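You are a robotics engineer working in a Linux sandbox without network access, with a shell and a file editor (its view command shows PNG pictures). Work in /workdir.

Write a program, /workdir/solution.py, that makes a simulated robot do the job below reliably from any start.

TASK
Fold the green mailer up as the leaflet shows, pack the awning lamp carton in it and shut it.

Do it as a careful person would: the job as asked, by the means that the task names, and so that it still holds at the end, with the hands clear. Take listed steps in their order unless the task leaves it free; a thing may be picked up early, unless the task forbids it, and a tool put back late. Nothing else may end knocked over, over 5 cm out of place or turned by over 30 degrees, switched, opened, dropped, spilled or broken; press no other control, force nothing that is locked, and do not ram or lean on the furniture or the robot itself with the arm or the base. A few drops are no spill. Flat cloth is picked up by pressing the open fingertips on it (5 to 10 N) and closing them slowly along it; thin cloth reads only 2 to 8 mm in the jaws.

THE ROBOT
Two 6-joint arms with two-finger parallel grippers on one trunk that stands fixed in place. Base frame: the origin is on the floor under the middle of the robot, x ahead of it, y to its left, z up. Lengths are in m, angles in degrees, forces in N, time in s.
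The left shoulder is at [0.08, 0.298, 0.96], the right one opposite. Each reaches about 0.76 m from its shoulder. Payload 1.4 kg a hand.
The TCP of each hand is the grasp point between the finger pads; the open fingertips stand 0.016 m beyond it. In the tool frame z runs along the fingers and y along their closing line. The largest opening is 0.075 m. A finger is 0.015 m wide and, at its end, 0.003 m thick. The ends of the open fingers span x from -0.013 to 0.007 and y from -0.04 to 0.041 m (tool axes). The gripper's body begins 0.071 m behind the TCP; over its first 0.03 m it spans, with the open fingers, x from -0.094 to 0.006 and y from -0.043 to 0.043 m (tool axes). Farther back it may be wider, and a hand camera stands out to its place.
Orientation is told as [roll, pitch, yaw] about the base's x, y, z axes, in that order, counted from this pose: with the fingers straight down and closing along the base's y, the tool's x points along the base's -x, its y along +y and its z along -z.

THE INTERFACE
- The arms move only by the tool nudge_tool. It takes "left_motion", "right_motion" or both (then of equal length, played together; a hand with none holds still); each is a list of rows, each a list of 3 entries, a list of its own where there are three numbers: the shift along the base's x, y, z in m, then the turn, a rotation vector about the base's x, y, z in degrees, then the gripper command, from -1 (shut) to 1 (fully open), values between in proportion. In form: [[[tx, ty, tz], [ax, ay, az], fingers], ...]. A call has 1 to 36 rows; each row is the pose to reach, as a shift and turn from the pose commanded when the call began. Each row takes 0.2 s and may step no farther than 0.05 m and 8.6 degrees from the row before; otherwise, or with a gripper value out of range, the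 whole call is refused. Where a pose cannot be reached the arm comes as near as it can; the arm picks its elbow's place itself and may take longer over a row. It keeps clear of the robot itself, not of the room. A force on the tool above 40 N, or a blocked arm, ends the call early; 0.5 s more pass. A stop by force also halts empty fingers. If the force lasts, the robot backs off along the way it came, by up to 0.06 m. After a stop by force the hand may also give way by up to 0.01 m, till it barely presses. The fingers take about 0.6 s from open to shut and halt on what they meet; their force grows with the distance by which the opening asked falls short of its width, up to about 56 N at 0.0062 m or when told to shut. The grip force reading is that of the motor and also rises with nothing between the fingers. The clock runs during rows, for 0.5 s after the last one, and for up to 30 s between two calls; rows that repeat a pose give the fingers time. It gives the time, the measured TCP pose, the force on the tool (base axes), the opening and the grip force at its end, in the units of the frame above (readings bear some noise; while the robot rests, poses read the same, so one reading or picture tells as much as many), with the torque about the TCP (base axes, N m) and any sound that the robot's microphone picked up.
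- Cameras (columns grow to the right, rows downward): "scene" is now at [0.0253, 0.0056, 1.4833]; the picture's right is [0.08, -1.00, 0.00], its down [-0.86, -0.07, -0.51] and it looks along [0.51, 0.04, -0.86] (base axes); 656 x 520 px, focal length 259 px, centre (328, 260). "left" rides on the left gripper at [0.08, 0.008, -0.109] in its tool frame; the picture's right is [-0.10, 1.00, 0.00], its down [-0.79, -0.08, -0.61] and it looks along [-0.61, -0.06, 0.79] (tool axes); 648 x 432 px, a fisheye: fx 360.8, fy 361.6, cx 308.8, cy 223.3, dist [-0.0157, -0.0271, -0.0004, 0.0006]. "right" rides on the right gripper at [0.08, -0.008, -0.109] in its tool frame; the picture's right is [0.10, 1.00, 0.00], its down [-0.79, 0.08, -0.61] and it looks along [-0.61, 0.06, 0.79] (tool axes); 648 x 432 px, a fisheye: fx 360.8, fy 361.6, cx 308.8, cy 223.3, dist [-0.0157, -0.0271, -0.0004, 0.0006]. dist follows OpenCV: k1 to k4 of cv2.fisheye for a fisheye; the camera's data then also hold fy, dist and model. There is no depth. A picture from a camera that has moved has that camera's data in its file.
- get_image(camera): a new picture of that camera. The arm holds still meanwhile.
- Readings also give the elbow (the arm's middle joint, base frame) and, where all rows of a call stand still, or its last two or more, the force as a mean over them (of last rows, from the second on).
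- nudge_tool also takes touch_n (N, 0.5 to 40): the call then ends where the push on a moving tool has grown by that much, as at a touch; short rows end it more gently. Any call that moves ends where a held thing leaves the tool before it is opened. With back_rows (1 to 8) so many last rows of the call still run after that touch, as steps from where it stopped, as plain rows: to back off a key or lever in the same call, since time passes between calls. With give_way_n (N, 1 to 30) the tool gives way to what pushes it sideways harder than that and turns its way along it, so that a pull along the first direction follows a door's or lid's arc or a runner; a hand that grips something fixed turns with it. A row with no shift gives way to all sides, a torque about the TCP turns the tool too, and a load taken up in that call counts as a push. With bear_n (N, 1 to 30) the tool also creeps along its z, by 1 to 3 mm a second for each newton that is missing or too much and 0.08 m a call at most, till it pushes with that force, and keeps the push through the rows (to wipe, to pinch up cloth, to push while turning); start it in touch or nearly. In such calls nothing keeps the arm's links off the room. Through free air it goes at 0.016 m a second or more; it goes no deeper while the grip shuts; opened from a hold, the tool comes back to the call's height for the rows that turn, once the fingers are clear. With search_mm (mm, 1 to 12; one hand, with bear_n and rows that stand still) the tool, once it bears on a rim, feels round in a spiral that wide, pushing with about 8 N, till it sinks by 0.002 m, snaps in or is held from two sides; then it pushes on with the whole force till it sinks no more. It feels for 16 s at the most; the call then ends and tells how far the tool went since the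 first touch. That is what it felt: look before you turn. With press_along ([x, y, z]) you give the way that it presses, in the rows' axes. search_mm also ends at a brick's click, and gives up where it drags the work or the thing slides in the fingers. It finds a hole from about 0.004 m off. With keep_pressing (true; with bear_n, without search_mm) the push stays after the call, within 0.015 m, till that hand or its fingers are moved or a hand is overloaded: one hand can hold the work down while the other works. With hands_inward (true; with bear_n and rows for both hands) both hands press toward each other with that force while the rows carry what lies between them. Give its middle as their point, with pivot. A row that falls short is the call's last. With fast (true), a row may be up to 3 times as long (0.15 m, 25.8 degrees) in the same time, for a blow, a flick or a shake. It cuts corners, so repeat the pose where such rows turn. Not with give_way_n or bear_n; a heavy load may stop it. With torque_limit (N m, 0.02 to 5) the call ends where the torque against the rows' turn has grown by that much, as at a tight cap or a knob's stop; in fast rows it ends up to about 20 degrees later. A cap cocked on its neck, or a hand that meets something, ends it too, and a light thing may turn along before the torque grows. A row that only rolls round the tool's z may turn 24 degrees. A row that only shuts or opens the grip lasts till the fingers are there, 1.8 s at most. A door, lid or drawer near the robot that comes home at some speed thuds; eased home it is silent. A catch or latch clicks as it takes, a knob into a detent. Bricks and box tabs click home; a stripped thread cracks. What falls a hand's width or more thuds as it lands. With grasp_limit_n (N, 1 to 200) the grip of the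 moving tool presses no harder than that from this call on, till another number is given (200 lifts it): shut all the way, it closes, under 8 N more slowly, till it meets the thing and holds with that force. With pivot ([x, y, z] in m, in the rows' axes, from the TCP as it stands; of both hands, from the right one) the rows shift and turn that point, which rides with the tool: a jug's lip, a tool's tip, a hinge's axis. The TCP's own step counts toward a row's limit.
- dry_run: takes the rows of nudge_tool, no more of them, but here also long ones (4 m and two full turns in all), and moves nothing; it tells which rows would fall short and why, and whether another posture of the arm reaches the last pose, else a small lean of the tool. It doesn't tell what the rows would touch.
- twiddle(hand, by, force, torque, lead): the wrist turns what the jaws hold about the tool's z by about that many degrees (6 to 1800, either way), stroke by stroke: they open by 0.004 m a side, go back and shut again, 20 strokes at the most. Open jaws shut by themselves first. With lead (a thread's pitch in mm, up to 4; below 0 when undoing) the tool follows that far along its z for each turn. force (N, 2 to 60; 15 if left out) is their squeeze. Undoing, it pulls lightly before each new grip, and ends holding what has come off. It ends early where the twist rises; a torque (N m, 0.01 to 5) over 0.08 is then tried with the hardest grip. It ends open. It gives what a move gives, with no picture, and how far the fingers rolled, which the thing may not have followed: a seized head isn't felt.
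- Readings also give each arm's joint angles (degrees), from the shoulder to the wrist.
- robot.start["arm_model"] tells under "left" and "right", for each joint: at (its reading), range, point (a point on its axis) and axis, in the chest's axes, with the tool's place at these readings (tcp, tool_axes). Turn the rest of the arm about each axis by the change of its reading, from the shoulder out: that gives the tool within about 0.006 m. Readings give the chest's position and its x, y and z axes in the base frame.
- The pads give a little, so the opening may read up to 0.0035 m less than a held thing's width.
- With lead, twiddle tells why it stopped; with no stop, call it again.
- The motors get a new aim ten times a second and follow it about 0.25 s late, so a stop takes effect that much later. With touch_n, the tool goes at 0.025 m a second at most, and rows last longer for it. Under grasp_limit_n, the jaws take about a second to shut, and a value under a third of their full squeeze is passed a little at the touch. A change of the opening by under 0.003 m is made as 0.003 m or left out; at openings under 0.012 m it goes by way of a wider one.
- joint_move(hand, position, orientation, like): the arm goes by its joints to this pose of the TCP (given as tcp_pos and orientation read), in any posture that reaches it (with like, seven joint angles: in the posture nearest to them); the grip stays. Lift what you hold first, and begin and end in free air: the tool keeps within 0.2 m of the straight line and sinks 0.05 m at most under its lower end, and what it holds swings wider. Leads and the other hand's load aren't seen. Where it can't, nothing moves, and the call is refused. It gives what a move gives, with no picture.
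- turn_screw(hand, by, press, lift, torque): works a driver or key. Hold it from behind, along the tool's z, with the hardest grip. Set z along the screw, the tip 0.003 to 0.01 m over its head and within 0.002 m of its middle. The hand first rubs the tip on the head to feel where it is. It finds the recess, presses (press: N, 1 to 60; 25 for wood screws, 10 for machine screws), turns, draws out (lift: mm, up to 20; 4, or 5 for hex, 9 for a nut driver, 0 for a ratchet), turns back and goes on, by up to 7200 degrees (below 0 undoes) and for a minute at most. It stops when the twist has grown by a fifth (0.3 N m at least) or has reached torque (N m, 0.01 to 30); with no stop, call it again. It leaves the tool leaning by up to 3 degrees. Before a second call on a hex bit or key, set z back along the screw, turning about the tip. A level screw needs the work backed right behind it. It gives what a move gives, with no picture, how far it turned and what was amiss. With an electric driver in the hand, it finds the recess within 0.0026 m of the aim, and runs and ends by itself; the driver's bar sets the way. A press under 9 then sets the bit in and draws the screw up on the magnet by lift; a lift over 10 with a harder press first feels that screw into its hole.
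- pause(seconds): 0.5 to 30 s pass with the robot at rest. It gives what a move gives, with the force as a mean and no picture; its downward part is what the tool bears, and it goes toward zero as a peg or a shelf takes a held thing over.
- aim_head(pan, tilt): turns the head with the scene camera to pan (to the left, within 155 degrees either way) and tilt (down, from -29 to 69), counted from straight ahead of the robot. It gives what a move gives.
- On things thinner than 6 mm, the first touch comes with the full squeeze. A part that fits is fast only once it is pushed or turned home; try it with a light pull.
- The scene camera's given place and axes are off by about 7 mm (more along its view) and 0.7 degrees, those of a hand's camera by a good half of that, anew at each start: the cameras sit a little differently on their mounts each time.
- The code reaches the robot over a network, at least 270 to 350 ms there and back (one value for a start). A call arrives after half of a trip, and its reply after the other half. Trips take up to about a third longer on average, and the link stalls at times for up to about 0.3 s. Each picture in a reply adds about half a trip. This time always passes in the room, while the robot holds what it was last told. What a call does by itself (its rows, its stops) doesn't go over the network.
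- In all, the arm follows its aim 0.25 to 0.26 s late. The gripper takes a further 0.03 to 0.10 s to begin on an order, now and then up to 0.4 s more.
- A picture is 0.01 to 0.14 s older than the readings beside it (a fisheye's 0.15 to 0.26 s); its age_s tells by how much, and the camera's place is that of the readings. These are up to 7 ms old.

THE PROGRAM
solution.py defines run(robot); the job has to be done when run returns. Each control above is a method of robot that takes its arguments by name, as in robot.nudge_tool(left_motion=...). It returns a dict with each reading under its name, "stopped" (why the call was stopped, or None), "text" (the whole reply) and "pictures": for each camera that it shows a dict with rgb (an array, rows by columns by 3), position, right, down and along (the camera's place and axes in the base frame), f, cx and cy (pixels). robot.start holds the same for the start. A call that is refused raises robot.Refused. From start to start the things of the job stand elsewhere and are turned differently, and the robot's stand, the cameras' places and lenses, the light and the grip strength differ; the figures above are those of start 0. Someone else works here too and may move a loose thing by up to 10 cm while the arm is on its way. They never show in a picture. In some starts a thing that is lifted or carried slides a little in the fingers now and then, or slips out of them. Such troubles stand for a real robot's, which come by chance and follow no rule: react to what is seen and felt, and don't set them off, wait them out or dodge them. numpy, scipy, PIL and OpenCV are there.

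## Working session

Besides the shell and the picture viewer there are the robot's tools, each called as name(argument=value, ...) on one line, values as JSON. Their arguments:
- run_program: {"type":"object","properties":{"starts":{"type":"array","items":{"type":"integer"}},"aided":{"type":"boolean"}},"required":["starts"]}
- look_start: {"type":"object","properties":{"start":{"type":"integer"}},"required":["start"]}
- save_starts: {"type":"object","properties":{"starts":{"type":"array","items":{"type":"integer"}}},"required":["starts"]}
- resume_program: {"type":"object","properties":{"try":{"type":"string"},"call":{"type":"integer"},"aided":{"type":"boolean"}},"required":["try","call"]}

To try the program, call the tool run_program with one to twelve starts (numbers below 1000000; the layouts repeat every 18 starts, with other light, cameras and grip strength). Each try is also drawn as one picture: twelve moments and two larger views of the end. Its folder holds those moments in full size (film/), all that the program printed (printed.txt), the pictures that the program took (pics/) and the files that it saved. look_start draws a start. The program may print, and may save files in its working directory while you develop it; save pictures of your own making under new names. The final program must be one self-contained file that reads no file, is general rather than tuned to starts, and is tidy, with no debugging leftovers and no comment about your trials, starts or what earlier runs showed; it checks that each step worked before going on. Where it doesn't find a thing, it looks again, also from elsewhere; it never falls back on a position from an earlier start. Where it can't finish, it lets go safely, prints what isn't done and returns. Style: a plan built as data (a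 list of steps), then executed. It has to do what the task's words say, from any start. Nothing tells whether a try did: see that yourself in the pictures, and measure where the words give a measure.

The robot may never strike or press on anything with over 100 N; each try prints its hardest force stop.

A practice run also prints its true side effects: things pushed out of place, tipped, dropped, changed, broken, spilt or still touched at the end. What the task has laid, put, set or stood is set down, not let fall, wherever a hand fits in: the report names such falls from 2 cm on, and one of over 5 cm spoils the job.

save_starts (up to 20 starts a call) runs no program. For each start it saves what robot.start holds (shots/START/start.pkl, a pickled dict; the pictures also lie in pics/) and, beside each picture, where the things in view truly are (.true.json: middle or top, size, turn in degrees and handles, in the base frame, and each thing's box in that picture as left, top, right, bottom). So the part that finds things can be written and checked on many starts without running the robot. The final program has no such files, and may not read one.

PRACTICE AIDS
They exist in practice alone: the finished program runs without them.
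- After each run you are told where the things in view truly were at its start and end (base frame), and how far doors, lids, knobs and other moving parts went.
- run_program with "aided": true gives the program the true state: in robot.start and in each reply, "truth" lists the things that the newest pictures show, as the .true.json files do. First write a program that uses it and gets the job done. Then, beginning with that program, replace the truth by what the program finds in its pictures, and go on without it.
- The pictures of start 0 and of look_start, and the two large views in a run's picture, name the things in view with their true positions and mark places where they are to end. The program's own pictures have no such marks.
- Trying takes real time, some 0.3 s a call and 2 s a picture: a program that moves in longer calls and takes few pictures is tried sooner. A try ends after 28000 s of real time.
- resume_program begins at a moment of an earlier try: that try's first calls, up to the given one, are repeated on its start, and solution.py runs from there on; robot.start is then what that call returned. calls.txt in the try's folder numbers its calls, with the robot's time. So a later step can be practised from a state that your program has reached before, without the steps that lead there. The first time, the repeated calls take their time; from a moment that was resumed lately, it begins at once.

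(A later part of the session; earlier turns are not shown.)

```bash
cd /workdir; cat src/belief.py src/sight.py
```

```text
# The places of the unknowns: the mailer's and the carton's poses, the error of the head's camera, each arm's steady
# joint errors and those that pass with its posture, and the crease angles.
MAILER_AT, CARTON_AT, HEAD_AT = np.arange(3), np.arange(3, 6), np.arange(6, 12)
JOINTS_AT = {side: 12 + 12 * k + np.arange(12).reshape(2, 6) for k, side in enumerate(SIDES)}
CREASE_AT = {name: 36 + k for k, name in enumerate(CREASES)}
STEADY_ERROR, PASSING_ERROR = np.radians([1.5, 1.5, 1.5, 3, 3, 3.5]), np.radians([0.3, 0.4, 0.4, 0.7, 0.7, 0.7])
MOVED_BY = np.array([[name in lineage(face) for name in CREASES] for face in MAILER.names])


def spins(points, axes):
    """Turns about axes through points, as twists."""
    return np.hstack([axes, np.cross(points, axes)])


def slides(directions):
    return np.hstack([0 * directions, directions])


class Belief:
    """What is believed about the things and the robot's errors. A Kalman filter fits it to the edges in the pictures."""

    def __init__(self):
        self.x = np.zeros(36 + len(CREASES))
        self.P = np.diag(np.r_[[1e-3] * 6, 0.007, 0.007, 0.012, [0.014] * 3, np.tile(np.r_[STEADY_ERROR, PASSING_ERROR], 2), [0.01] * len(CREASES)] ** 2)
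        self.carton_on_table, self.postures, self.ranges, self.unbent, self.fixed = False, {}, {}, {}, set()

    def mailer(self):
        return place_at(*self.x[:2], np.degrees(self.x[2]))

    def carton(self):
        return place_at(*self.x[3:5], np.degrees(self.x[5])) @ CARTON_LYING

    def angles(self):
        return {name: np.degrees(self.x[k]) for name, k in CREASE_AT.items()}

    def offset(self, side):
        return self.x[JOINTS_AT[side]].sum(0)

    def doubt(self, at, spread):
        self.P[at, at] += np.square(spread)

    def put(self, at, T, spread=0.01):
        """The mailer or the carton is expected at a pose."""
        self.x[at] = *T[:2, 3], np.radians(bearing(T))
        self.doubt(at, spread * vec(1, 1, 7))
        self.carton_on_table |= at is CARTON_AT

    def bend(self, name, angle, spread, surely):
        """A crease is expected at an angle, but may have stayed anywhere on its way there."""
        before = self.ranges.get(name, self.angles()[name] + vec(-8, 8))
        self.unbent[name] = np.radians(angle) if surely else self.unbent.get(name, self.x[CREASE_AT[name]])
        self.ranges[name] = min(*before, angle - 2 * spread), max(*before, angle + 2 * spread)
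        self.x[CREASE_AT[name]] = np.radians(angle)
        self.doubt(CREASE_AT[name], np.radians(spread))

    def take_back(self):
        """The creases that were to be bent since the last look are more likely to have stayed."""
        for name in self.ranges.keys() & self.unbent.keys():
            self.x[CREASE_AT[name]] = self.unbent[name]

    def question(self, names, spread=48):
        """Some creases may stand quite otherwise than believed."""
        for name in set(names) - self.fixed:
            angle = self.angles()[name]
            self.ranges[name] = angle - spread, angle + spread

    def fix(self, name, angle):
        """A crease is held at an angle by the other panels."""
        k = CREASE_AT[name]
        self.x[k], self.P[k], self.P[:, k], self.P[k, k] = np.radians(angle), 0, 0, 1e-5
        self.fixed.add(name)
        self.ranges.pop(name, None)

    def loosen(self):
        """Allows for what a touch may have done since the last look."""
        self.doubt(MAILER_AT, (0.005, 0.005, 0.025))
        self.doubt(CARTON_AT, (0.003, 0.003, 0.03))
        for name, k in CREASE_AT.items():
            self.doubt(k, np.radians(1.8 if self.raised(name) and "top" not in name else 0.2))

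    def raised(self, name):
        """Whether a crease, or the one that it hangs on, is bent and free."""
        angles = self.angles()
        return max(abs(angles[name]), abs(angles.get(PANELS[name][0], 0))) > 4 and name not in self.fixed

    def repose(self, side, joints):
        """The passing errors fade as an arm changes its posture."""
        kept, at = np.exp(-np.linalg.norm(joints - self.postures.get(side, joints)) / 0.7), JOINTS_AT[side][1]
        self.postures[side] = joints
        self.x[at] *= kept
        self.P[at] *= kept
        self.P[:, at] *= kept
        self.doubt(at, PASSING_ERROR * np.sqrt(1.05 - kept ** 2))

    def set_camera(self, view):
        """Puts a view's camera where it is believed to be; gives the unknowns that move it, and their twists."""
        if view.side is None:
            view.T = view.read @ nudged(self.x[HEAD_AT])
            return HEAD_AT, np.vstack([slides(view.T[:3, :3].T), spins(view.T[:3, 3], view.T[:3, :3].T)])
        tool, points, axes = chain(view.side, view.joints + self.offset(view.side))
        view.T = tool @ view.mount
        return JOINTS_AT[view.side].ravel(), np.tile(spins(points, axes), (2, 1))

    def things(self):
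        """Each shape with its placed faces, the unknowns that move it, their twists, and which of them move each face."""
        def on_table(T):
            return np.vstack([slides(np.eye(3)[:2]), spins(T[:3, 3], UP)])

        placed = carried(self.mailer(), fold(self.angles()))
        hinges = [spins(apply(placed[name], (*PANELS[name][1], CARD / 2)), placed[name][:3, :2] @ PANELS[name][2]) for name in CREASES]
        yield (MAILER, placed, [*MAILER_AT, *CREASE_AT.values()], np.vstack([on_table(self.mailer()), hinges]),
               np.hstack([np.ones((len(placed), 3)), MOVED_BY]))
        if self.carton_on_table:
            yield CARTON, carried(self.carton(), CARTON_FACES), CARTON_AT, on_table(self.carton()), np.ones((6, 3))

    def edges(self, view, shrink, cuts):
        """The edges found in a picture: how the unknowns move them, how far off they lie, their noise and their reach."""
        camera_at, camera_twists = self.set_camera(view)
        found = []
        for shape, placed, at, twists, moved in self.things():
            faces, points, pixels, normal = rim_points(view, shape, placed, cuts)
            slope = np.column_stack([np.sum((view.project(points + 1e-4 * d) - pixels) * normal, 1) / 1e-4 for d in np.eye(3)])
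            wrench, J = np.hstack([np.cross(points, slope), slope]), np.zeros((len(points), len(self.x)))
            J[:, at], J[:, camera_at] = wrench @ twists.T * moved[faces], -wrench @ camera_twists.T
            noise = np.hypot(0.5, 0.0007 * np.linalg.norm(slope, axis=1))
            reach = np.maximum(2 * noise + 1.5, shrink * np.minimum(2.5 * np.sqrt(np.sum(J @ self.P * J, 1)), 60))
            offset = find_edges(view.colours.edges[shape], pixels, normal, reach) if len(points) else noise
            found.append([column[~np.isnan(offset)] for column in (J, offset, noise, reach)])
        return map(np.concatenate, zip(*found))

    def absorb(self, view):
        """Fits the unknowns to a picture, looking for the edges ever nearer; gives the number of edge points that agree."""
        prior, weighing = self.x, np.linalg.inv(self.P)
        for shrink in (1, 0.7, 0.4, 0.2, 0.1, 0):
            J, offset, noise, reach = self.edges(view, shrink, view.side is not None and shrink < 0.5)
            step = np.zeros(len(prior))
            for width in (1, 0.6, 0.4):
                width = np.maximum(width * reach, 2 * noise)
                weight = 0.15 / np.hypot(noise, 0.15 * width) ** 2 / (1 + ((offset - J @ step) / width) ** 2) ** 2
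                known = weighing + J.T @ (J * weight[:, None])
                step = np.linalg.solve(known, J.T @ (weight * offset) + weighing @ (prior - self.x))
            self.x = self.x + step
        self.P = np.linalg.inv(known)
        self.set_camera(view)
        return int(np.sum(np.abs(offset - J @ step) < 2 * noise))

    def scan(self, canvases, expected):
        """Tries the creases that are raised or in question at other angles; gives those that fit better there."""
        angles, jumps = self.angles(), {}
        for name in (name for name in CREASES if (name in self.ranges or self.raised(name)) and "top" not in name):
            mean, spread = expected[name]
            trials = np.r_[angles[name], np.arange(*self.ranges.get(name, (mean - 24, mean + 25)), 4)]
            placed, moving = carried(self.mailer(), fold(angles)), [face for face in PANELS if name in lineage(face)]
            point, axis = crease(name, angles)
            turns = [self.mailer() @ about(point, axis, a - angles[name]) @ inverse(self.mailer()) for a in trials]
            rings = np.vstack([apply(placed[face], MAILER.rings[face]) for face in moving])
            scores = np.array([5e3 * min(apply(T, rings)[:, 2].min() - TABLE + 0.004, 0) for T in turns])
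            scores -= np.minimum(((trials - mean) / (spread + 3)) ** 2 / 2, 3 if name in self.ranges else 9)
            scores += sum(canvas.scores(placed, moving, turns) for canvas in canvases)
            if abs(trials[scores.argmax()] - angles[name]) > 4 and scores.max() > scores[0] + 1:
                angles[name] = jumps[name] = trials[scores.argmax()]
        return jumps

    def fit(self, canvases):
        """Fits the unknowns to some pictures, anew where a crease turns out to stand otherwise. Gives how well they then fit."""
        x, P = self.x.copy(), self.P.copy()
        expected = {name: np.degrees([x[k], np.sqrt(P[k, k])]) for name, k in CREASE_AT.items()}
        for scans_left in (2, 1, 0):
            self.x, self.P = x.copy(), P.copy()
            for canvas in canvases:
                self.absorb(canvas.view)
            for canvas in canvases:
                self.set_camera(canvas.view)
            jumps = self.scan(canvases, expected) if scans_left else {}
            for name, angle in jumps.items():
                k = CREASE_AT[name]
                x[k], P[k], P[:, k], P[k, k] = np.radians(angle), 0, 0, np.radians(3.5) ** 2
            if not jumps:
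                break
        self.ranges, self.unbent = {}, {}
        return sum(canvas.scores(carried(self.mailer(), fold(self.angles())), PANELS, [np.eye(4)])[0] for canvas in canvases)


class Colours:
    """What each pixel of a picture shows. For each shape: `evidence` for or against it and, where its edges are
    measured, the pixels that are surely `inside` and `outside` and a `tint` that falls across the edge."""

    def __init__(self, rgb):
        r, g, b = cv2.split(cv2.GaussianBlur(rgb.astype(np.float32), (0, 0), 0.7))
        over_red, over_blue = (g - r) / (g + r + 12), (g - b) / (g + b + 12)
        bright = g > 0.72 * np.percentile(g, 98)
        yellow = (over_blue + 1.7 * over_red > 0.11) & (over_red < np.where(bright, 0.02, -0.04)) & (r > 70)
        olive = (over_red > -0.02) & (over_blue > 0.11) & (over_red <= 0.09) & ~bright & (g > 60)
        green = olive | (over_red > 0.09) & (over_blue > 0.05) & (over_blue > 0.3 * over_red) & (g > 22)
        yellow = ndimage.binary_opening(yellow, np.ones((2, 2)))
        wood = (over_red < -0.025) & (over_blue > 0.07) & (r > 70) & ~yellow
        label = bright & ~(wood | green | yellow) & ndimage.maximum_filter(yellow, 25)
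        clear = wood | (over_red < 0.06) & (g > 100) & ~yellow & ~olive
        green, yellow, wood, label, clear = map(np.float32, (green, yellow, wood, label, clear))
        self.wood, self.light = wood, g
        self.evidence = {MAILER: green - 0.7 * wood - 0.3 * clear, CARTON: yellow + 0.45 * label - 0.5 * (wood + green)}
        self.edges = {MAILER: (green, clear, g - r), CARTON: (yellow + label, wood + green, cv2.GaussianBlur(40 * (yellow + label), (0, 0), 1))}


def fill(size, outlines):
    mask = np.zeros(size, np.uint8)
    for outline in outlines:
        cv2.fillPoly(mask, [np.round(np.clip(outline, -3000, 3000) * 8).astype(np.int32)], 1, shift=3)
    return mask.astype(np.float32)


def silhouette(view, shape, placed):
    """Mask of a shape in a picture; its faces are placed in the base frame."""
    rings = [apply(inverse(view.T) @ M, shape.rings[name]) for name, M in placed.items()]
    return fill(view.rgb.shape[:2], [view.pixels(ring) for ring in rings if ring[:, 2].max() > 0])


CELL, MAP_CORNER, MAP_SIZE = 0.005, vec(-0.1, -1.0), (320, 400)
MAP_POINTS = np.dstack([*(np.indices(MAP_SIZE) * CELL + MAP_CORNER[:, None, None]), np.full(MAP_SIZE, TABLE)])


def cells(points):
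    """Column and row of points in a map of the table."""
    return (points[..., 1::-1] - MAP_CORNER[::-1]) / CELL


def table_map(view, image):
    return sample(image, view.pixels(apply(inverse(view.T), MAP_POINTS)))


def shadow(eye, shape, placed):
    """What a shape hides of the table's map from an eye."""
    rings = [apply(M, shape.rings[name]) - eye for name, M in placed.items()]
    return fill(MAP_SIZE, [cells(eye + ring * (TABLE - eye[2]) / ring[:, 2:]) for ring in rings])


def grown(mask, distance):
    return np.float32(cv2.distanceTransform(np.uint8(mask < 0.5), cv2.DIST_L2, 3) * CELL <= distance)


def locate(eye, evidence, shape, faces, guess, turns):
    """Where a shape fits a map of evidence best, turned from a guess by one of some angles; and the share of it that shows."""
    spectrum, best = np.fft.rfft2(evidence), (-np.inf,)
    for angle in turns:
        T = guess @ pose(rz(np.radians(angle)))
        inside = shadow(eye, shape, carried(T, faces))
        score = np.fft.irfft2(spectrum * np.fft.rfft2(1.5 * inside - 0.5 * grown(inside, 0.015)).conj(), MAP_SIZE)
        shift = np.array(np.unravel_index(score.argmax(), MAP_SIZE))
        if score.max() > best[0]:
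            best = score.max(), T, shift, np.roll(inside, shift, (0, 1))
    _, T, shift, inside = best
    found = (cells(T[:3, 3])[::-1] + shift) % MAP_SIZE * CELL + MAP_CORNER
    return pose(T[:3, :3], (*found, T[2, 3])), np.sum((evidence > 0) * inside) / (inside.sum() + 1)


def search(view, evidence, shape, faces, guess, span):
    """Locates a shape coarsely, within a span of turns either way, and then finely, as it is seen from its new place."""
    for turns in (np.arange(-span, span, 6), np.arange(-30, 31, 5), np.arange(-8, 9, 2), (-1, 0, 1)):
        guess, share = locate(view.T[:3, 3], evidence, shape, faces, guess, turns)
    return guess, share


def rim_points(view, shape, placed, cuts):
    """The points of a shape's rims that lie on its silhouette or, with `cuts`, on a cut edge in plain view.
    Gives their faces, their places, their pixels and the outward direction in the picture."""
    frames = np.array([placed[name] for name in shape.names])[shape.face]
    points = np.einsum("nij,nj->ni", frames[:, :3, :3], shape.points) + frames[:, :3, 3]
    outward, up = np.einsum("nij,nj->ni", frames[:, :3, :3], shape.outward), frames[:, :3, 2]
    sight = view.T[:3, 3] - points
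    facing = np.sum(sight * outward, 1) > 0
    side = np.sign(np.sum(sight * up, 1)) * np.where(facing & ~shape.cut, -1, 1)
    points = points + side[:, None] * up * shape.thickness / 2
    at = view.project(points)
    along = view.project(points + 0.001 * np.cross(outward, up)) - at
    length = np.linalg.norm(along, axis=1)
    normal = along[:, ::-1] * (1, -1) / (length[:, None] + 1e-9)
    normal *= np.sign(np.sum(normal * (view.project(points + 0.001 * outward) - at), 1))[:, None]
    mask = silhouette(view, shape, placed)
    seen = np.all([sample(mask, at + distance * normal) < 0.3 for distance in (2.5, 4.5, 7)], 0)
    if cuts:
        plain = shape.cut & facing & (np.sum(normal * (view.project(points - side[:, None] * up * shape.thickness) - at), 1) > 3)
        for name, M in placed.items():
            eye, local = (apply(inverse(M), p) - (0, 0, shape.thickness / 2) for p in (view.T[:3, 3], points))
            behind = local[:, 2] * np.sign(eye[2]) < -shape.thickness
            plain[behind] &= shape.beside(name, eye + (local[behind] - eye) * eye[2] / (eye[2] - local[behind, 2:])) > 0.002
        seen |= plain
    seen &= (-sight @ view.T[:3, 2] > 0.25 * np.linalg.norm(sight, axis=1)) & (length > 0.1)
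    seen &= np.all((at > 3) & (at < np.array(mask.shape[::-1]) - 4), 1)
    return shape.face[seen], points[seen], at[seen], normal[seen]


def find_edges(images, at, normal, reach):
    """How far along each normal, within its reach, a shape really ends against its background; NaN where that is not seen."""
    steps = np.arange(-np.ceil(reach.max()) - 4, np.ceil(reach.max()) + 4.5)
    inside, outside, tint = (sample(image, at[:, None] + steps[:, None] * normal[:, None]) for image in images)
    fall, share = tint[:, 3:-5] - tint[:, 5:-3], np.abs(steps[4:-4]) / reach[:, None]
    padded = np.pad(fall, ((0, 0), (1, 1)), mode="edge")
    valid = (inside[:, 1:-7] > 0.5) & (outside[:, 6:-2] + outside[:, 7:-1] + outside[:, 8:] > 1.5)
    valid &= (fall >= padded[:, :-2]) & (fall >= padded[:, 2:]) & (fall > 6) & (share <= 1)
    k = np.where(valid, np.minimum(fall, 25) - 12 * share, -1e3).argmax(1)
    a, b, c = (padded[np.arange(len(at)), k + i] for i in range(3))
    offset = steps[4:-4][k] + np.clip(0.5 * (a - c) / np.minimum(a - 2 * b + c, -1e-3), -0.5, 0.5)
    return np.where(valid.any(1), offset, np.nan)


class Canvas:
    """A picture at a coarse scale, on which the mailer's faces are drawn to see how well they explain it:
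    they should cover the green, and their cut edges should lie on edges."""

    def __init__(self, view):
        def coarse(image):
            return cv2.resize(image, None, fx=1 / self.scale, fy=1 / self.scale, interpolation=cv2.INTER_AREA)

        def slope(image):
            return np.hypot(cv2.Sobel(image, -1, 1, 0), cv2.Sobel(image, -1, 0, 1)) / 8

        self.view, self.scale = view, 2 if view.side else 1
        r, g, _ = cv2.split(cv2.GaussianBlur(coarse(np.float32(view.rgb)), (0, 0), 0.6))
        green, near = coarse(view.colours.evidence[MAILER]), np.ones((3, 3))
        within = cv2.erode(cv2.morphologyEx(np.float32(green > 0.4), cv2.MORPH_CLOSE, np.ones((5, 5))), near)
        line = np.clip(np.maximum(slope(np.log(g + 10)) / 0.1, slope((g - r) / (g + r + 12)) / 0.055), 0, 1)
        rim = cv2.dilate(np.float32(green > 0.4), near) * cv2.dilate(np.float32(green < -0.15), near)
        self.for_face, self.for_cut = 0.025 * green, (0.44 * (line - 0.6) * within + 0.15 * rim) / self.scale
        self.rays = np.float32(view.rays((np.dstack(np.indices(green.shape)[::-1]) + 0.5) * self.scale - 0.5))

    def outline(self, name, M):
        """A placed face's outline on the canvas, which of its pieces are cut edges, and its plane."""
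        M = inverse(self.view.T) @ M
        ring = apply(M, MAILER.rings[name])
        pixels = np.clip((self.view.pixels(ring) + 0.5) / self.scale - 0.5, -3000, 3000) if ring[:, 2].max() > 0 else 0 * ring[:, :2] - 9
        return pixels, MAILER.ring_cut[name], np.float32(M[:3, 2] / (M[:3, 2] @ ring[0] + 1e-9))

    def scores(self, placed, moving, turns):
        """How well the mailer explains the picture, for each of some turns of some of its faces."""
        trials = [[self.outline(name, T @ placed[name]) for name in moving] for T in turns]
        pixels, size = np.vstack([outline[0] for trial in trials for outline in trial]), np.array(self.rays.shape[1::-1])
        low, high = np.clip(pixels.min(0) - 2, 0, size - 1).astype(int), np.clip(pixels.max(0) + 3, 1, size).astype(int)
        rays, for_face, for_cut = (image[low[1]:high[1], low[0]:high[0]].copy() for image in (self.rays, self.for_face, self.for_cut))

        def draw(outlines, *layers):
            covered, cut, nearness = (layer.copy() for layer in layers)
            for pixels, is_cut, plane in outlines:
                ring, marks = np.int32(np.round((pixels - low) * 8)), np.zeros(covered.shape, np.uint8)
                covered |= cv2.fillPoly(marks, [ring], 1, shift=3)
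                cv2.polylines(marks, list(np.stack([ring, np.roll(ring, -1, 0)], 1)[is_cut]), False, 2, 2, shift=3)
                near = np.maximum(cv2.transform(rays, plane[None]), 1e-3)
                front = marks * (near * np.float32(0.996 + 0.004 * marks) > nearness)
                cv2.copyTo(near, front, nearness)
                cv2.copyTo(marks >> 1, front, cut)
            return covered, cut, nearness

        blank = np.zeros(for_face.shape, np.uint8)
        still = draw([self.outline(name, M) for name, M in placed.items() if name not in moving], blank, blank, np.float32(blank))
        return np.array([np.vdot(for_face, covered) + np.vdot(for_cut, cut) for covered, cut, _ in (draw(trial, *still) for trial in trials)])
```

```bash
cd /workdir; cat src/motion.py src/route.py; cat /tmp/s1.txt
```

```text
OPEN, TIP = 0.075, 0.0155
FAST, STEADY, GENTLE = 0.047, 0.015, 0.004
JOINT_FRICTION = np.radians([0.4, 0.88, 0.95, 1.05, 0.95, 1.0])
JOINT_STIFFNESS = vec(75, 75, 75, 13, 13, 10)


class Way:
    """A point on a hand's way: the tool's pose, the opening, the force and moment with which the fingertips push,
    and the longest row by which it is approached."""

    def __init__(self, T, opening, push=(0, 0, 0), twist=(0, 0, 0), pace=FAST):
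        self.T, self.opening, self.push, self.twist, self.pace = T, opening, vec(*push), vec(*twist), pace

    def carried(self, M):
        return self.but(T=M @ self.T, push=M[:3, :3] @ self.push, twist=M[:3, :3] @ self.twist)

    def but(self, shift=(0, 0, 0), **changes):
        return Way(**{**vars(self), "T": pose(p=shift) @ self.T, **changes})

    def toward(self, other, t):
        opening = other.opening and (1 - t) * self.opening + t * other.opening
        return Way(blend(self.T, other.T, t), opening, (1 - t) * self.push + t * other.push, (1 - t) * self.twist + t * other.twist)


def way(tip, R, opening, finger=None, **more):
    """The fingertips' middle at `tip`, or the inner edge of the end of the finger that lies toward `finger`."""
    across = 0 if finger is None else np.sign(R[:, 1] @ finger) * opening / 2
    return Way(pose(R, tip - R @ vec(0, across, TIP)), opening, **more)


def leaning(toward, degrees, camera):
    """Tool axes with the wrist leaning from the vertical toward a level direction."""
    a = np.radians(degrees)
    return aim(-np.sin(a) * unit(toward) - np.cos(a) * UP, camera)


def about(point, axis, degrees):
    R = turn(unit(axis) * np.radians(degrees))
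    return pose(R, point - R @ point)


def steps(a, b, size):
    return np.linspace(a, b, int(np.ceil(abs(b - a) / size)) + 1)[1:]


def along(w, distance):
    return w.but(shift=distance * w.T[:3, 2])


def slack(w):
    return w.but(push=(0, 0, 0), twist=(0, 0, 0))


def parts(pairs, length, degrees):
    """Into how many parts the moves between pairs of poses must be cut to be that short."""
    return max(int(max(d / length, np.degrees(a) / degrees)) + 1 for d, a in (gap(A, B) for A, B in pairs))


# A commanded pose and opening, and by how much the joints are commanded beyond where they are wanted.
Row = namedtuple("Row", "T opening bias")


class Arm:
    """One arm: what it was told, what it reads, and how its true joint angles differ from those."""

    def __init__(self, side, reply):
        self.side, self.out = side, MIRROR[side] * RIGHT
        self.offset, self.holding, self.load = np.zeros(6), None, None
        self.note(reply)
        self.asked = self.opening
        self.restart()

    def note(self, reply):
        self.reading, self.opening = read_pose(reply, self.side), reply[self.side + "_opening"]
        self.joints = solve(self.side, self.reading)[0]

    def restart(self):
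        """After a stop the commanded pose is the measured one."""
        self.command, self.want, self.aim, self.adrift = self.reading, self.joints, self.joints, False
        self.lead, self.push, self.twist = np.zeros(6), np.zeros(3), np.zeros(3)

    def catch_up(self, bias):
        """Infers from the readings what the arm is commanded to."""
        self.want, self.push, self.twist, self.aim = self.joints, np.zeros(3), np.zeros(3), self.joints + bias
        self.command = forward(self.side, self.aim)

    def measured(self):
        return forward(self.side, self.joints + self.offset)

    def wanted(self):
        return Way(forward(self.side, self.want + self.offset), self.asked, self.push, self.twist)

    def keep_holding(self):
        self.holding = self.want, self.push, self.twist

    def row_for(self, goal):
        """What to command so that the soft joints, against their friction, bring the tool to the goal."""
        q = np.clip(solve(self.side, goal.T)[0] - self.offset, JOINT_LOW, JOINT_HIGH)
        self.lead = np.clip(self.lead + (q - self.want) / np.radians(0.25), -1, 1)
        self.want, self.asked, self.push, self.twist = q, goal.opening, goal.push, goal.twist
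        self.aim = np.clip(q + JOINT_FRICTION * self.lead + self.strain(q, goal), JOINT_LOW, JOINT_HIGH)
        return Row(forward(self.side, self.aim), goal.opening, self.aim - q)

    def strain(self, q, goal):
        """How far the joints yield under the push of a way."""
        wrench = np.r_[goal.push, goal.twist + np.cross(TIP * goal.T[:3, 2], goal.push)]
        return jacobian(self.side, q).T @ wrench / JOINT_STIFFNESS if wrench.any() else 0.0


class Rig:
    """The robot's two arms, and the clicks that it has heard."""

    def __init__(self, robot):
        self.robot, self.reply, self.clicks = robot, robot.start, 0
        self.arms = {side: Arm(side, robot.start) for side in SIDES}

    def note(self, reply):
        self.clicks += str(reply.get("heard")).count("click")
        if "left_opening" in reply:
            self.reply = reply
            for arm in self.arms.values():
                arm.note(reply)
        return reply

    def other(self, arm):
        return self.arms["left" if arm.side == "right" else "right"]

    def pause(self, seconds):
        self.note(self.robot.pause(seconds=seconds))

    def renew_holds(self, busy):
        """A hand that holds the work down loses its push when either arm is stopped."""
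        for arm in self.arms.values():
            if arm not in busy and arm.holding and not arm.push.any():
                want, push, twist = arm.holding
                T = forward(arm.side, want + arm.offset)
                self.send(self.in_reach([{arm: arm.row_for(Way(T, arm.asked, t * push, t * twist))} for t in (0.3, 0.6, 0.85, 1)]))

    def move(self, ways, grip=None):
        """Takes each arm through its list of ways, given in the base frame; tells whether it got through."""
        self.renew_holds(ways)
        paths, rows = [[arm.wanted(), *path] for arm, path in ways.items()], []
        for k in range(len(paths[0]) - 1):
            n = parts([(path[k].T, path[k + 1].T) for path in paths], min(path[k + 1].pace for path in paths), 8)
            rows += [{arm: arm.row_for(path[k].toward(path[k + 1], (i + 1) / n)) for arm, path in zip(ways, paths)} for i in range(n)]
        for _ in range(len(rows) // 30 + 5):
            rows = self.in_reach(rows)
            self.send(rows[:36], grip)
            rows = self.still_to_do(rows)
            if not rows:
                return rows is not None
        for arm in ways:
            arm.catch_up(arm.lead * JOINT_FRICTION)
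        return False

    @staticmethod
    def in_reach(rows):
        """The rows with others put between them where they lie too far apart."""
        fine, last = [], {arm: arm.command for arm in rows[0]}
        for row in rows:
            n = parts([(last[arm], r.T) for arm, r in row.items()], 0.049, 8.4)
            fine += [{arm: r._replace(T=blend(last[arm], r.T, (i + 1) / n)) for arm, r in row.items()} for i in range(n)]
            last = {arm: r.T for arm, r in row.items()}
        return fine

    def send(self, rows, grip=None):
        motions = {"grasp_limit_n": grip} if grip else {}
        for arm in rows[0]:
            C, arm.command = arm.command, rows[-1][arm].T
            motions[arm.side + "_motion"] = [
                [(T[:3, 3] - C[:3, 3]).tolist(), np.degrees(rotvec(T[:3, :3] @ C[:3, :3].T)).tolist(),
                 float(np.clip(2 * opening / OPEN - 1, -1, 1))] for T, opening, _ in (row[arm] for row in rows)]
        if self.note(self.robot.nudge_tool(**motions))["stopped"]:
            for arm in self.arms.values():
                arm.command = arm.reading
                if arm not in rows[0]:
                    arm.restart()

    def still_to_do(self, rows):
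        """The rows that are left after a call, or None where it has ended too badly to go on.
        It is harmless if card slips from jaws that are not meant to grip it, or if a row falls a little short."""
        stopped, text = self.reply["stopped"], self.reply["text"]
        slipped = re.search(r"row (\d+) \((\w+) hand\): the held thing left", stopped or "")
        short = re.search(r"(\w+) hand out of reach.*?row (\d+).*short by ([\d.]+) m and ([\d.]+) deg", text)
        if slipped and self.arms[slipped[2]] in rows[0] and rows[int(slipped[1]) - 1][self.arms[slipped[2]]].opening > 0.004:
            self.renew_holds(rows[0])
            return rows[int(slipped[1]) - 1:]
        if stopped:
            for arm in rows[0]:
                arm.restart()
            return None
        if not short:
            return rows[36:]
        row = rows[int(short[2]) - 1]
        for arm, r in row.items():
            arm.adrift |= arm.side == short[1]
            arm.command = forward(arm.side, arm.joints + r.bias) if arm.side == short[1] else r.T
        if float(short[3]) < 0.012 and float(short[4]) < 7:
            return rows[int(short[2]):]
        for arm, r in row.items():
            arm.catch_up(r.bias)
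        return None


def postures_of(job, arm, w):
    """The joint angles that an arm truly has at a way, and those that it is told."""
    q = solve(arm.side, job.box @ w.T)[0]
    return q, q - arm.offset + arm.strain(q, w.carried(job.box))


def room(job, arm, w, placed=None, whole=False, partner=None):
    """How much room an arm has at a way: to its joints' limits, the robot's body, the other arm and the things."""
    other, turning = job.other(arm), solve(arm.side, job.box @ w.T)[1]
    q, told = postures_of(job, arm, w)
    centres, as_told = balls(arm.side, q, w.opening), balls(arm.side, told, w.opening)
    theirs = postures_of(job, other, partner) if partner else (other.joints + other.offset, other.aim)
    radius = BALL_RADIUS - (0 if whole else WORKING)
    found = [0.15 * min(turning, (told - JOINT_LOW).min(), (JOINT_HIGH - told).min(), 1.35 - abs(q[4])),
             0.05 * (min(q[2], told[2]) + np.pi / 2 - FOREARM_BEND - 0.25),
             body_clearance(arm.side, as_told), (centres[:, 2] - radius - TABLE).min(),
             *[arm_clearance(a, balls(other.side, b, (partner or other).opening)) for a, b in zip((centres, as_told), theirs)]]
    if job.table:
        found.append((job.table.from_leaflet(centres) - BALL_RADIUS).min())
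    if job.belief.carton_on_table:
        found.append((box_clearance(job.carton, CARTON_SIZE, centres) - radius).min() + 0.008)
    if placed:
        found.append((MAILER.clearance(placed, apply(inverse(job.box), centres)) - radius).min())
    if placed and arm.load is not None:
        found.append(min(MAILER.clearance(placed, apply(w.T, arm.load)).min(), apply(w.T, arm.load)[:, 2].min()))
    return min(found)


def best_of(options, rooms_of, need=0.012):
    """The first option that leaves room enough everywhere, else the one that leaves most."""
    best, most = None, -np.inf
    for option in options:
        least = np.inf
        for free in rooms_of(option):
            least = min(least, free)
            if least <= most:
                break
        if least > most:
            best, most = option, least
        if most >= need:
            break
    if most < 0.003: trace('option', len(options), round(most, 3))
    return best


def first_with_room(job, arm, options, make, need=0.012):
    """`make` gives an option's ways, each with the crease angles that have changed by then."""
    return best_of(options, lambda o: (room(job, arm, w, fold({**job.angle, **angles})) for w, angles in make(o)), need)


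def by_joints(job, arm, a, b):
    """Ways from one way to another with the tool's place going straight and the wrist's joints turning evenly."""
    qa, qb = (solve(arm.side, job.box @ w.T)[0] for w in (a, b))
    count = int(max(gap(a.T, b.T)[0] / 0.045, np.abs(qb - qa).max() / 0.135)) + 1
    return [Way(pose(job.box[:3, :3].T @ forward(arm.side, qa + t * (qb - qa))[:3, :3], a.toward(b, t).T[:3, 3]),
                a.toward(b, t).opening) for t in np.arange(1, count + 1) / count]


def travel(job, arm, goal):
    """Takes the hand through free air, by the shortest of some detours that keeps it clear of everything."""
    if goal.opening < arm.opening - 0.01 and arm.load is None:
        job.go(arm, slack(job.now(arm)).but(opening=goal.opening), grip=200)
    here, placed = slack(job.now(arm)), fold(job.angle)

    def lifted(w, height, shift):
        return w.but(shift=UP * max(0, height - w.T[2, 3]) + shift)

    shifts = [vec(0, 0, 0), -0.05 * AWAY, 0.07 * arm.out - 0.03 * AWAY, 0.04 * AWAY]
    routes = [[here, lifted(here, h, a), lifted(goal, h, b), goal] for h in (0.08, 0.12, 0.16, 0.2, 0.25) for a in shifts for b in shifts]
    routes.sort(key=lambda r: sum(gap(a.T, b.T)[0] for a, b in zip(r, r[1:])))
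    direct = by_joints(job, arm, here, goal)
    for offset in sorted(np.random.default_rng(0).normal(0, 0.09, (120, 3)), key=np.linalg.norm):
        between = lifted(direct[len(direct) // 2], 0.1, vec(*offset[:2], abs(offset[2])))
        routes.append([here, lifted(here, 0.08, 0), between, lifted(goal, 0.08, 0), goal])
    ends = [(w.T, room(job, arm, w, placed, True)) for w in (here, goal)]
    best, most = None, -np.inf
    for route in routes:
        path, spare = [w for a, b in zip(route, route[1:]) for w in by_joints(job, arm, a, b)], 0.0
        for w in path:
            need = min(np.interp(gap(w.T, T)[0], (0, 0.04, 0.15), (min(free, 0.027) - 0.002, np.clip(free + 0.004, 0.006, 0.025), 0.025)) for T, free in ends)
            spare = min(spare, room(job, arm, w, placed, True) - need)
            if spare <= most:
                break
        if spare > most:
            best, most = path, spare
        if most > -0.001:
            break
    if most < -0.003: trace('travel spare', round(most, 3), [round(f, 3) for _, f in ends])
    job.go(arm, *best)
    if arm.adrift:
        arm.catch_up(arm.lead * JOINT_FRICTION)
        arm.adrift = False


def arrive(job, arm, goal, *creases):
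    """Travels to where a piece of work begins, and looks at it from there, above all at some creases."""
    travel(job, arm, goal)
    job.belief.question(creases)
    expect(job.look(arm), "something has been moved")


def park(job, arm):
    R = leaning(vec(-1, 0, 0), 0, vec(-1, 0, 0))
    travel(job, arm, way(vec(0.23, -0.52 * MIRROR[arm.side], 0.94), R, OPEN).carried(inverse(job.box)))


def let_go(job, arm):
    """Lifts a hand that has pressed the mailer down."""
    arm.holding, here = None, job.now(arm)
    free = slack(here)
    tops = [free.but(shift=h * UP + d * (arm.out - AWAY)) for h in (0.12, 0.09, 0.06) for d in (0, 0.02)]
    job.go(arm, here.but(push=0.5 * here.push), free, free.but(shift=0.03 * UP), first_with_room(job, arm, tops, lambda w: [(w, {})]))


def unpinch(job, arm):
    arm.holding, held = None, job.now(arm)
    here = slack(held).but(T=job.measured(arm))
    loose = here.but(opening=0.03)
    job.go(arm, held.toward(here, 0.5), here.but(push=-UP), loose, loose, along(loose, -0.06).but(shift=0.02 * UP), grip=200)
    trace('let go')


def stand_by(job, arm):
    """Takes a hand aside, out of the other's way."""
    if arm.holding:
        let_go(job, arm)
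    places = [way(u * arm.out + v * AWAY + 0.15 * UP, leaning(arm.out - AWAY, lean, k * arm.out - AWAY), OPEN)
              for u in (0.24, 0.32) for lean, k in ((25, 0.3), (10, 0.3), (25, 1.5)) for v in (-0.04, 0, 0.04, 0.08, 0.14, -0.1)]
    travel(job, arm, first_with_room(job, arm, places, lambda w: [(w, {})], 0.025))


def withdraw(job, arm):
    """Lets go of whatever a hand may have, and draws it back along its fingers."""
    arm.holding = None
    here = slack(job.now(arm)).but(T=job.measured(arm))
    loose = here.but(opening=min(OPEN, arm.opening + 0.016))
    backs = [along(loose, -d).but(shift=h * UP) for d, h in ((0.05, 0.02), (0.03, 0.04), (0.01, 0.05), (0, 0))]
    job.tries(arm, here, loose, loose, first_with_room(job, arm, backs, lambda w: [(w, {})], 0.004), step=0.015, grip=200)


def give(job, arm, w, direction):
    """How far the soft joints let the tool yield for each newton from a direction."""
    J = jacobian(arm.side, solve(arm.side, job.box @ w.T)[0])[:3]
    return np.linalg.norm((J / JOINT_STIFFNESS) @ J.T @ job.box[:3, :3] @ direction)
```

```bash
sleep 150; cat /tmp/s1.txt; cd /workdir; grep -h -E "upright|back set|stage|Traceback|Error|: the|seat" /tmp/o0.txt /tmp/o8.txt | cut -c1-200 | head -70
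```

```text
  stage 78 short 7 gain 1.0 [180] 328s @412,172,-90 l[22,29,6]w0 r[29,-87,46]w0 front=70
  stage 113 short 6 gain 1.2 [181] 330s @412,172,-90 l[22,29,6]w0 r[29,-58,48]w0 front=108 back=42 LO=0
  stage 148 short 8 gain 1.43 [182] 332s @412,173,-90 l[23,29,6]w0 r[30,-37,34]w0 front=140 LFE=-5 RFE=-5
  stage 148 short 8 gain 1.67 [183] 335s @412,173,-90 l[23,29,6]w0 r[30,-37,34]w0 
  stage 148 short 7 gain 1.91 [185] 339s @412,173,-90 l[23,29,6]w0 r[30,-36,33]w0 back=46 RT=3
  stage 148 short 6 gain 2.11 [187] 345s @413,173,-90 l[22,29,6]w0 r[30,-36,33]w0 RI=17
  stage 148 short 6 gain 2.3 [189] 355s @413,173,-90 l[22,29,6]w0 r[30,-36,33]w0 lid=-0
  stage 148 short 5 gain 2.47 [191] 367s @413,173,-90 l[22,28,6]w0 r[30,-35,33]w0 
  stage 63 short -2 gain 1.0 [211] 403s @408,171,-90 l[-50,-74,39]w2 r[141,-42,38]w0 RFE=61
  stage 98 short -1 gain 0.96 [212] 405s @408,171,-90 l[-50,-74,39]w2 r[112,-29,41]w0 RFE=95
  stage 133 short 0 gain 0.93 [213] 407s @406,172,-90 l[-50,-73,38]w2 r[83,-36,39]w0 RFE=129
  stage 168 short 3 gain 0.93 [214] 409s @406,172,-91 l[-49,-73,38]w2 r[69,-52,36]w0 RFE=157
  stage 57 short 0 gain 1.0 [222] 424s @406,172,-90 l[-49,-73,38]w2 r[167,-4,89]w0 RO=46 RT=6 RI=27
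  stage 92 short -14 gain 1.0 [223] 426s @407,173,-90 l[-50,-73,38]w2 r[97,-1,82]w0 RBE=100 RO=90 RT=16 RI=38
  stage 63 short 0 gain 1.0 [244] 462s @396,169,-90 l[-143,-40,37]w0 r[51,-71,40]w2 lid=-3 LFE=57
  stage 98 short -1 gain 0.99 [245] 464s @398,169,-90 l[-111,-33,39]w0 r[51,-72,40]w2 LFE=94
  stage 133 short 1 gain 0.97 [246] 466s @396,169,-90 l[-83,-39,36]w0 r[51,-72,40]w2 LFE=130
  stage 168 short 3 gain 1.0 [247] 468s @396,169,-89 l[-71,-54,33]w0 r[51,-72,40]w2 LFE=163
  stage 57 short 0 gain 1.0 [255] 483s @392,168,-90 l[-169,-5,91]w0 r[51,-71,40]w2 LO=44 LT=8 LI=28
  stage 92 short -9 gain 0.99 [256] 485s @394,167,-90 l[-102,-2,75]w0 r[52,-71,40]w2 back=43 LFE=104 LBE=101 LO=92 LT=16
  upright 6.0 [266] 504s @394,170,-90 l[-106,32,26]w2 r[53,-68,40]w2 front=88
  back set 92.3 87.2 [271] 515s @389,169,-90 l[-107,31,26]w2 r[243,-2,92]w75 back=88 LFE=88 LO=44 RBE=85
  stage 78 short 4 gain 1.0 [185] 334s @416,219,-84 l[23,31,6]w0 r[28,-83,48]w0 front=76
  stage 113 short 4 gain 1.09 [186] 336s @415,219,-84 l[23,31,6]w0 r[29,-56,48]w0 front=110
  stage 148 short 6 gain 1.23 [187] 338s @415,220,-84 l[24,31,6]w0 r[29,-36,35]w0 front=140 LFE=-6 LO=-0 RFE=-6
  stage 148 short 5 gain 1.39 [188] 341s @415,220,-84 l[24,31,6]w0 r[29,-36,35]w0 
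  stage 148 short 5 gain 1.54 [190] 345s @416,220,-84 l[24,31,6]w0 r[29,-36,34]w0 RT=3
  stage 148 short 4 gain 1.68 [192] 352s @416,220,-84 l[24,30,6]w0 r[29,-35,34]w0 RI=23
  stage 148 short 4 gain 1.8 [194] 361s @416,220,-84 l[23,30,6]w0 r[29,-35,34]w0 
  stage 148 short 3 gain 1.9 [196] 373s @417,220,-84 l[23,30,6]w0 r[29,-35,34]w0 
  stage 63 short -2 gain 1.0 [216] 408s @413,218,-84 l[-49,-74,41]w2 r[135,-37,39]w0 RFE=64
  stage 98 short -1 gain 0.95 [217] 410s @413,218,-84 l[-49,-73,40]w2 r[106,-28,39]w0 RFE=98
  stage 133 short 0 gain 0.91 [218] 412s @412,219,-84 l[-49,-73,40]w2 r[81,-36,37]w0 RFE=129
  stage 168 short 0 gain 0.92 [219] 413s @411,219,-84 l[-49,-74,39]w2 r[67,-54,33]w0 RFE=164
  stage 57 short -2 gain 1.0 [227] 427s @409,218,-84 l[-49,-73,39]w2 r[165,-6,88]w0 flap=2 RO=47 RT=6 RI=27
  stage 92 short -13 gain 0.96 [228] 430s @410,219,-84 l[-49,-73,39]w2 r[98,-5,76]w0 RBE=96 RO=71 RT=38 RI=61
  stage 63 short -1 gain 1.0 [249] 466s @398,213,-85 l[-136,-42,38]w0 r[36,-71,40]w2 LFE=59
  stage 98 short -1 gain 0.95 [250] 468s @397,212,-85 l[-107,-33,39]w0 r[36,-71,40]w2 LFE=97
  stage 133 short 0 gain 0.88 [251] 470s @398,212,-84 l[-82,-40,36]w0 r[36,-71,40]w2 LFE=134
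  stage 168 short 3 gain 0.89 [252] 472s @397,212,-84 l[-69,-55,34]w0 r[36,-71,40]w2 LFE=168
  stage 57 short -1 gain 1.0 [260] 485s @397,212,-84 l[-168,-5,92]w0 r[36,-71,40]w2 LO=43 LT=8 LI=32
  stage 92 short -13 gain 0.97 [261] 488s @397,212,-84 l[-95,-5,73]w0 r[36,-71,40]w2 LBE=99 LO=69 LT=41 LI=65
  upright 5.6 [271] 507s @396,217,-84 l[-116,33,25]w2 r[37,-68,40]w2 front=87 LT=18
  upright 1.0 [272] 508s @397,217,-84 l[-116,33,25]w2 r[37,-68,40]w2 
  back set 91.1 87.3 [277] 519s @379,222,-92 l[-111,33,27]w2 r[254,39,86]w75 back=88 LBE=80 LO=17
```

```bash
sleep 100; cat /tmp/s1.txt; cd /workdir; tail -n 32 /tmp/o8.txt | cut -c1-220
```

```text
   TEXT 273 right hand SHORT: row 7 (row 7: right: out of reach [ 60.  66. -66. -15. -10. -45.]; short by 0.000 m and 0.0 degrees)
  let go [273] 510s @394,216,-85 l[-116,33,25]w2 r[53,-65,119]w30 front=82 LO=2
== lock_wall r [273] 510s @394,216,-85  
    look 274 r [400,205,413,206] box[1,0]+0 carton[-4,7]+0 r[-2,0,-1] LO:29/2 LT:1/18 LI:38/31 RFE:88/92 RT:1/17 RI:44/31 
  back set 91.1 87.3 [277] 519s @379,222,-92 l[-111,33,27]w2 r[254,39,86]w75 back=88 LBE=80 LO=17
  over [278] 524s @372,229,-95 l[-109,32,27]w2 r[86,1,66]w58 LBE=84 RFE=91 RO=90 RT=30 RI=51
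  half [279] 527s @371,228,-96 l[-109,31,26]w2 r[91,2,38]w43 LFE=93 RO=86 RT=52 RI=82 RW=-5
   TEXT 280 click, click
  squeezed [280] 530s @374,226,-94 l[-110,31,26]w2 r[105,2,23]w9 LW=-0 RO=90 RT=91 RI=90
    look 281 r [371,223,381,224] box[1,-1]+0 carton[-3,7]+0 r[-1,0,-1] front:90/84 LO:18/4 LT:1/18 LI:38/31 
== unpinch l [283] 531s @375,225,-92  back=91 lid=-1 LBE=80 LO=4
  let go [284] 534s @374,225,-92 l[-118,-6,89]w30 r[105,2,23]w8 back=84 lid=-4 LBE=85 LO=13
STAGE 9 roll the near side wall in
== lock_wall l [284] 534s @374,225,-92  
      travel spare -0.006 [np.float64(0.021), np.float64(0.02)]
    look 285 l [394,209,436,194,436,194] box[1,0]-0 carton[2,7]+1 l[2,-3,2] front:90/84 back:90/84 lid:-11/-4 LT:1/20 LI:45/32 
  over [288] 544s @372,223,-91 l[-85,-5,65]w58 r[106,2,23]w8 LBE=95 LO=91 LT=31 LI=51
  half [289] 547s @372,221,-91 l[-88,-3,43]w44 r[105,2,23]w8 LFE=96 LT=51 LI=76
   TEXT 290 click, click
  squeezed [290] 550s @370,221,-91 l[-105,-3,25]w9 r[105,2,23]w8 front=90 back=88 lid=5 LFE=90 LBE=90 LT=90 LI=90
    look 291 l [341,100,392,103] box[0,-1]+0 carton[-1,6]+0 l[1,1,-1] lid:-0/6 
== unpinch l [293] 551s @371,220,-91  
  let go [294] 554s @371,221,-91 l[-104,-30,99]w30 r[105,2,23]w8 lid=3
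== press_top l [294] 554s @371,221,-91  
    look 296 l [434,153,433,153] box[0,-1]+0 carton[0,6]+0 l[1,1,-2]  
  pressed [299] 562s @375,220,-92 l[-103,-12,68]w2 r[105,3,23]w8 
== stand_by l [300] 563s @374,221,-92  lid=-3 LW=-3
The mailer is folded, packed and shut.
      travel spare -0.006 [np.float64(-0.012), np.float64(0.046)]
END front=90 back=90 lid=-2 flap=-1 LO=90 LI=90 LW=-3 RO=90 RI=90 RW=-3 carton [252,349,16] 134 573s

sim 573 real 145 {'k': 0.96, 'mu_f': 0.62, 'mu_c': 0.45, 'sett': 0.6}
```

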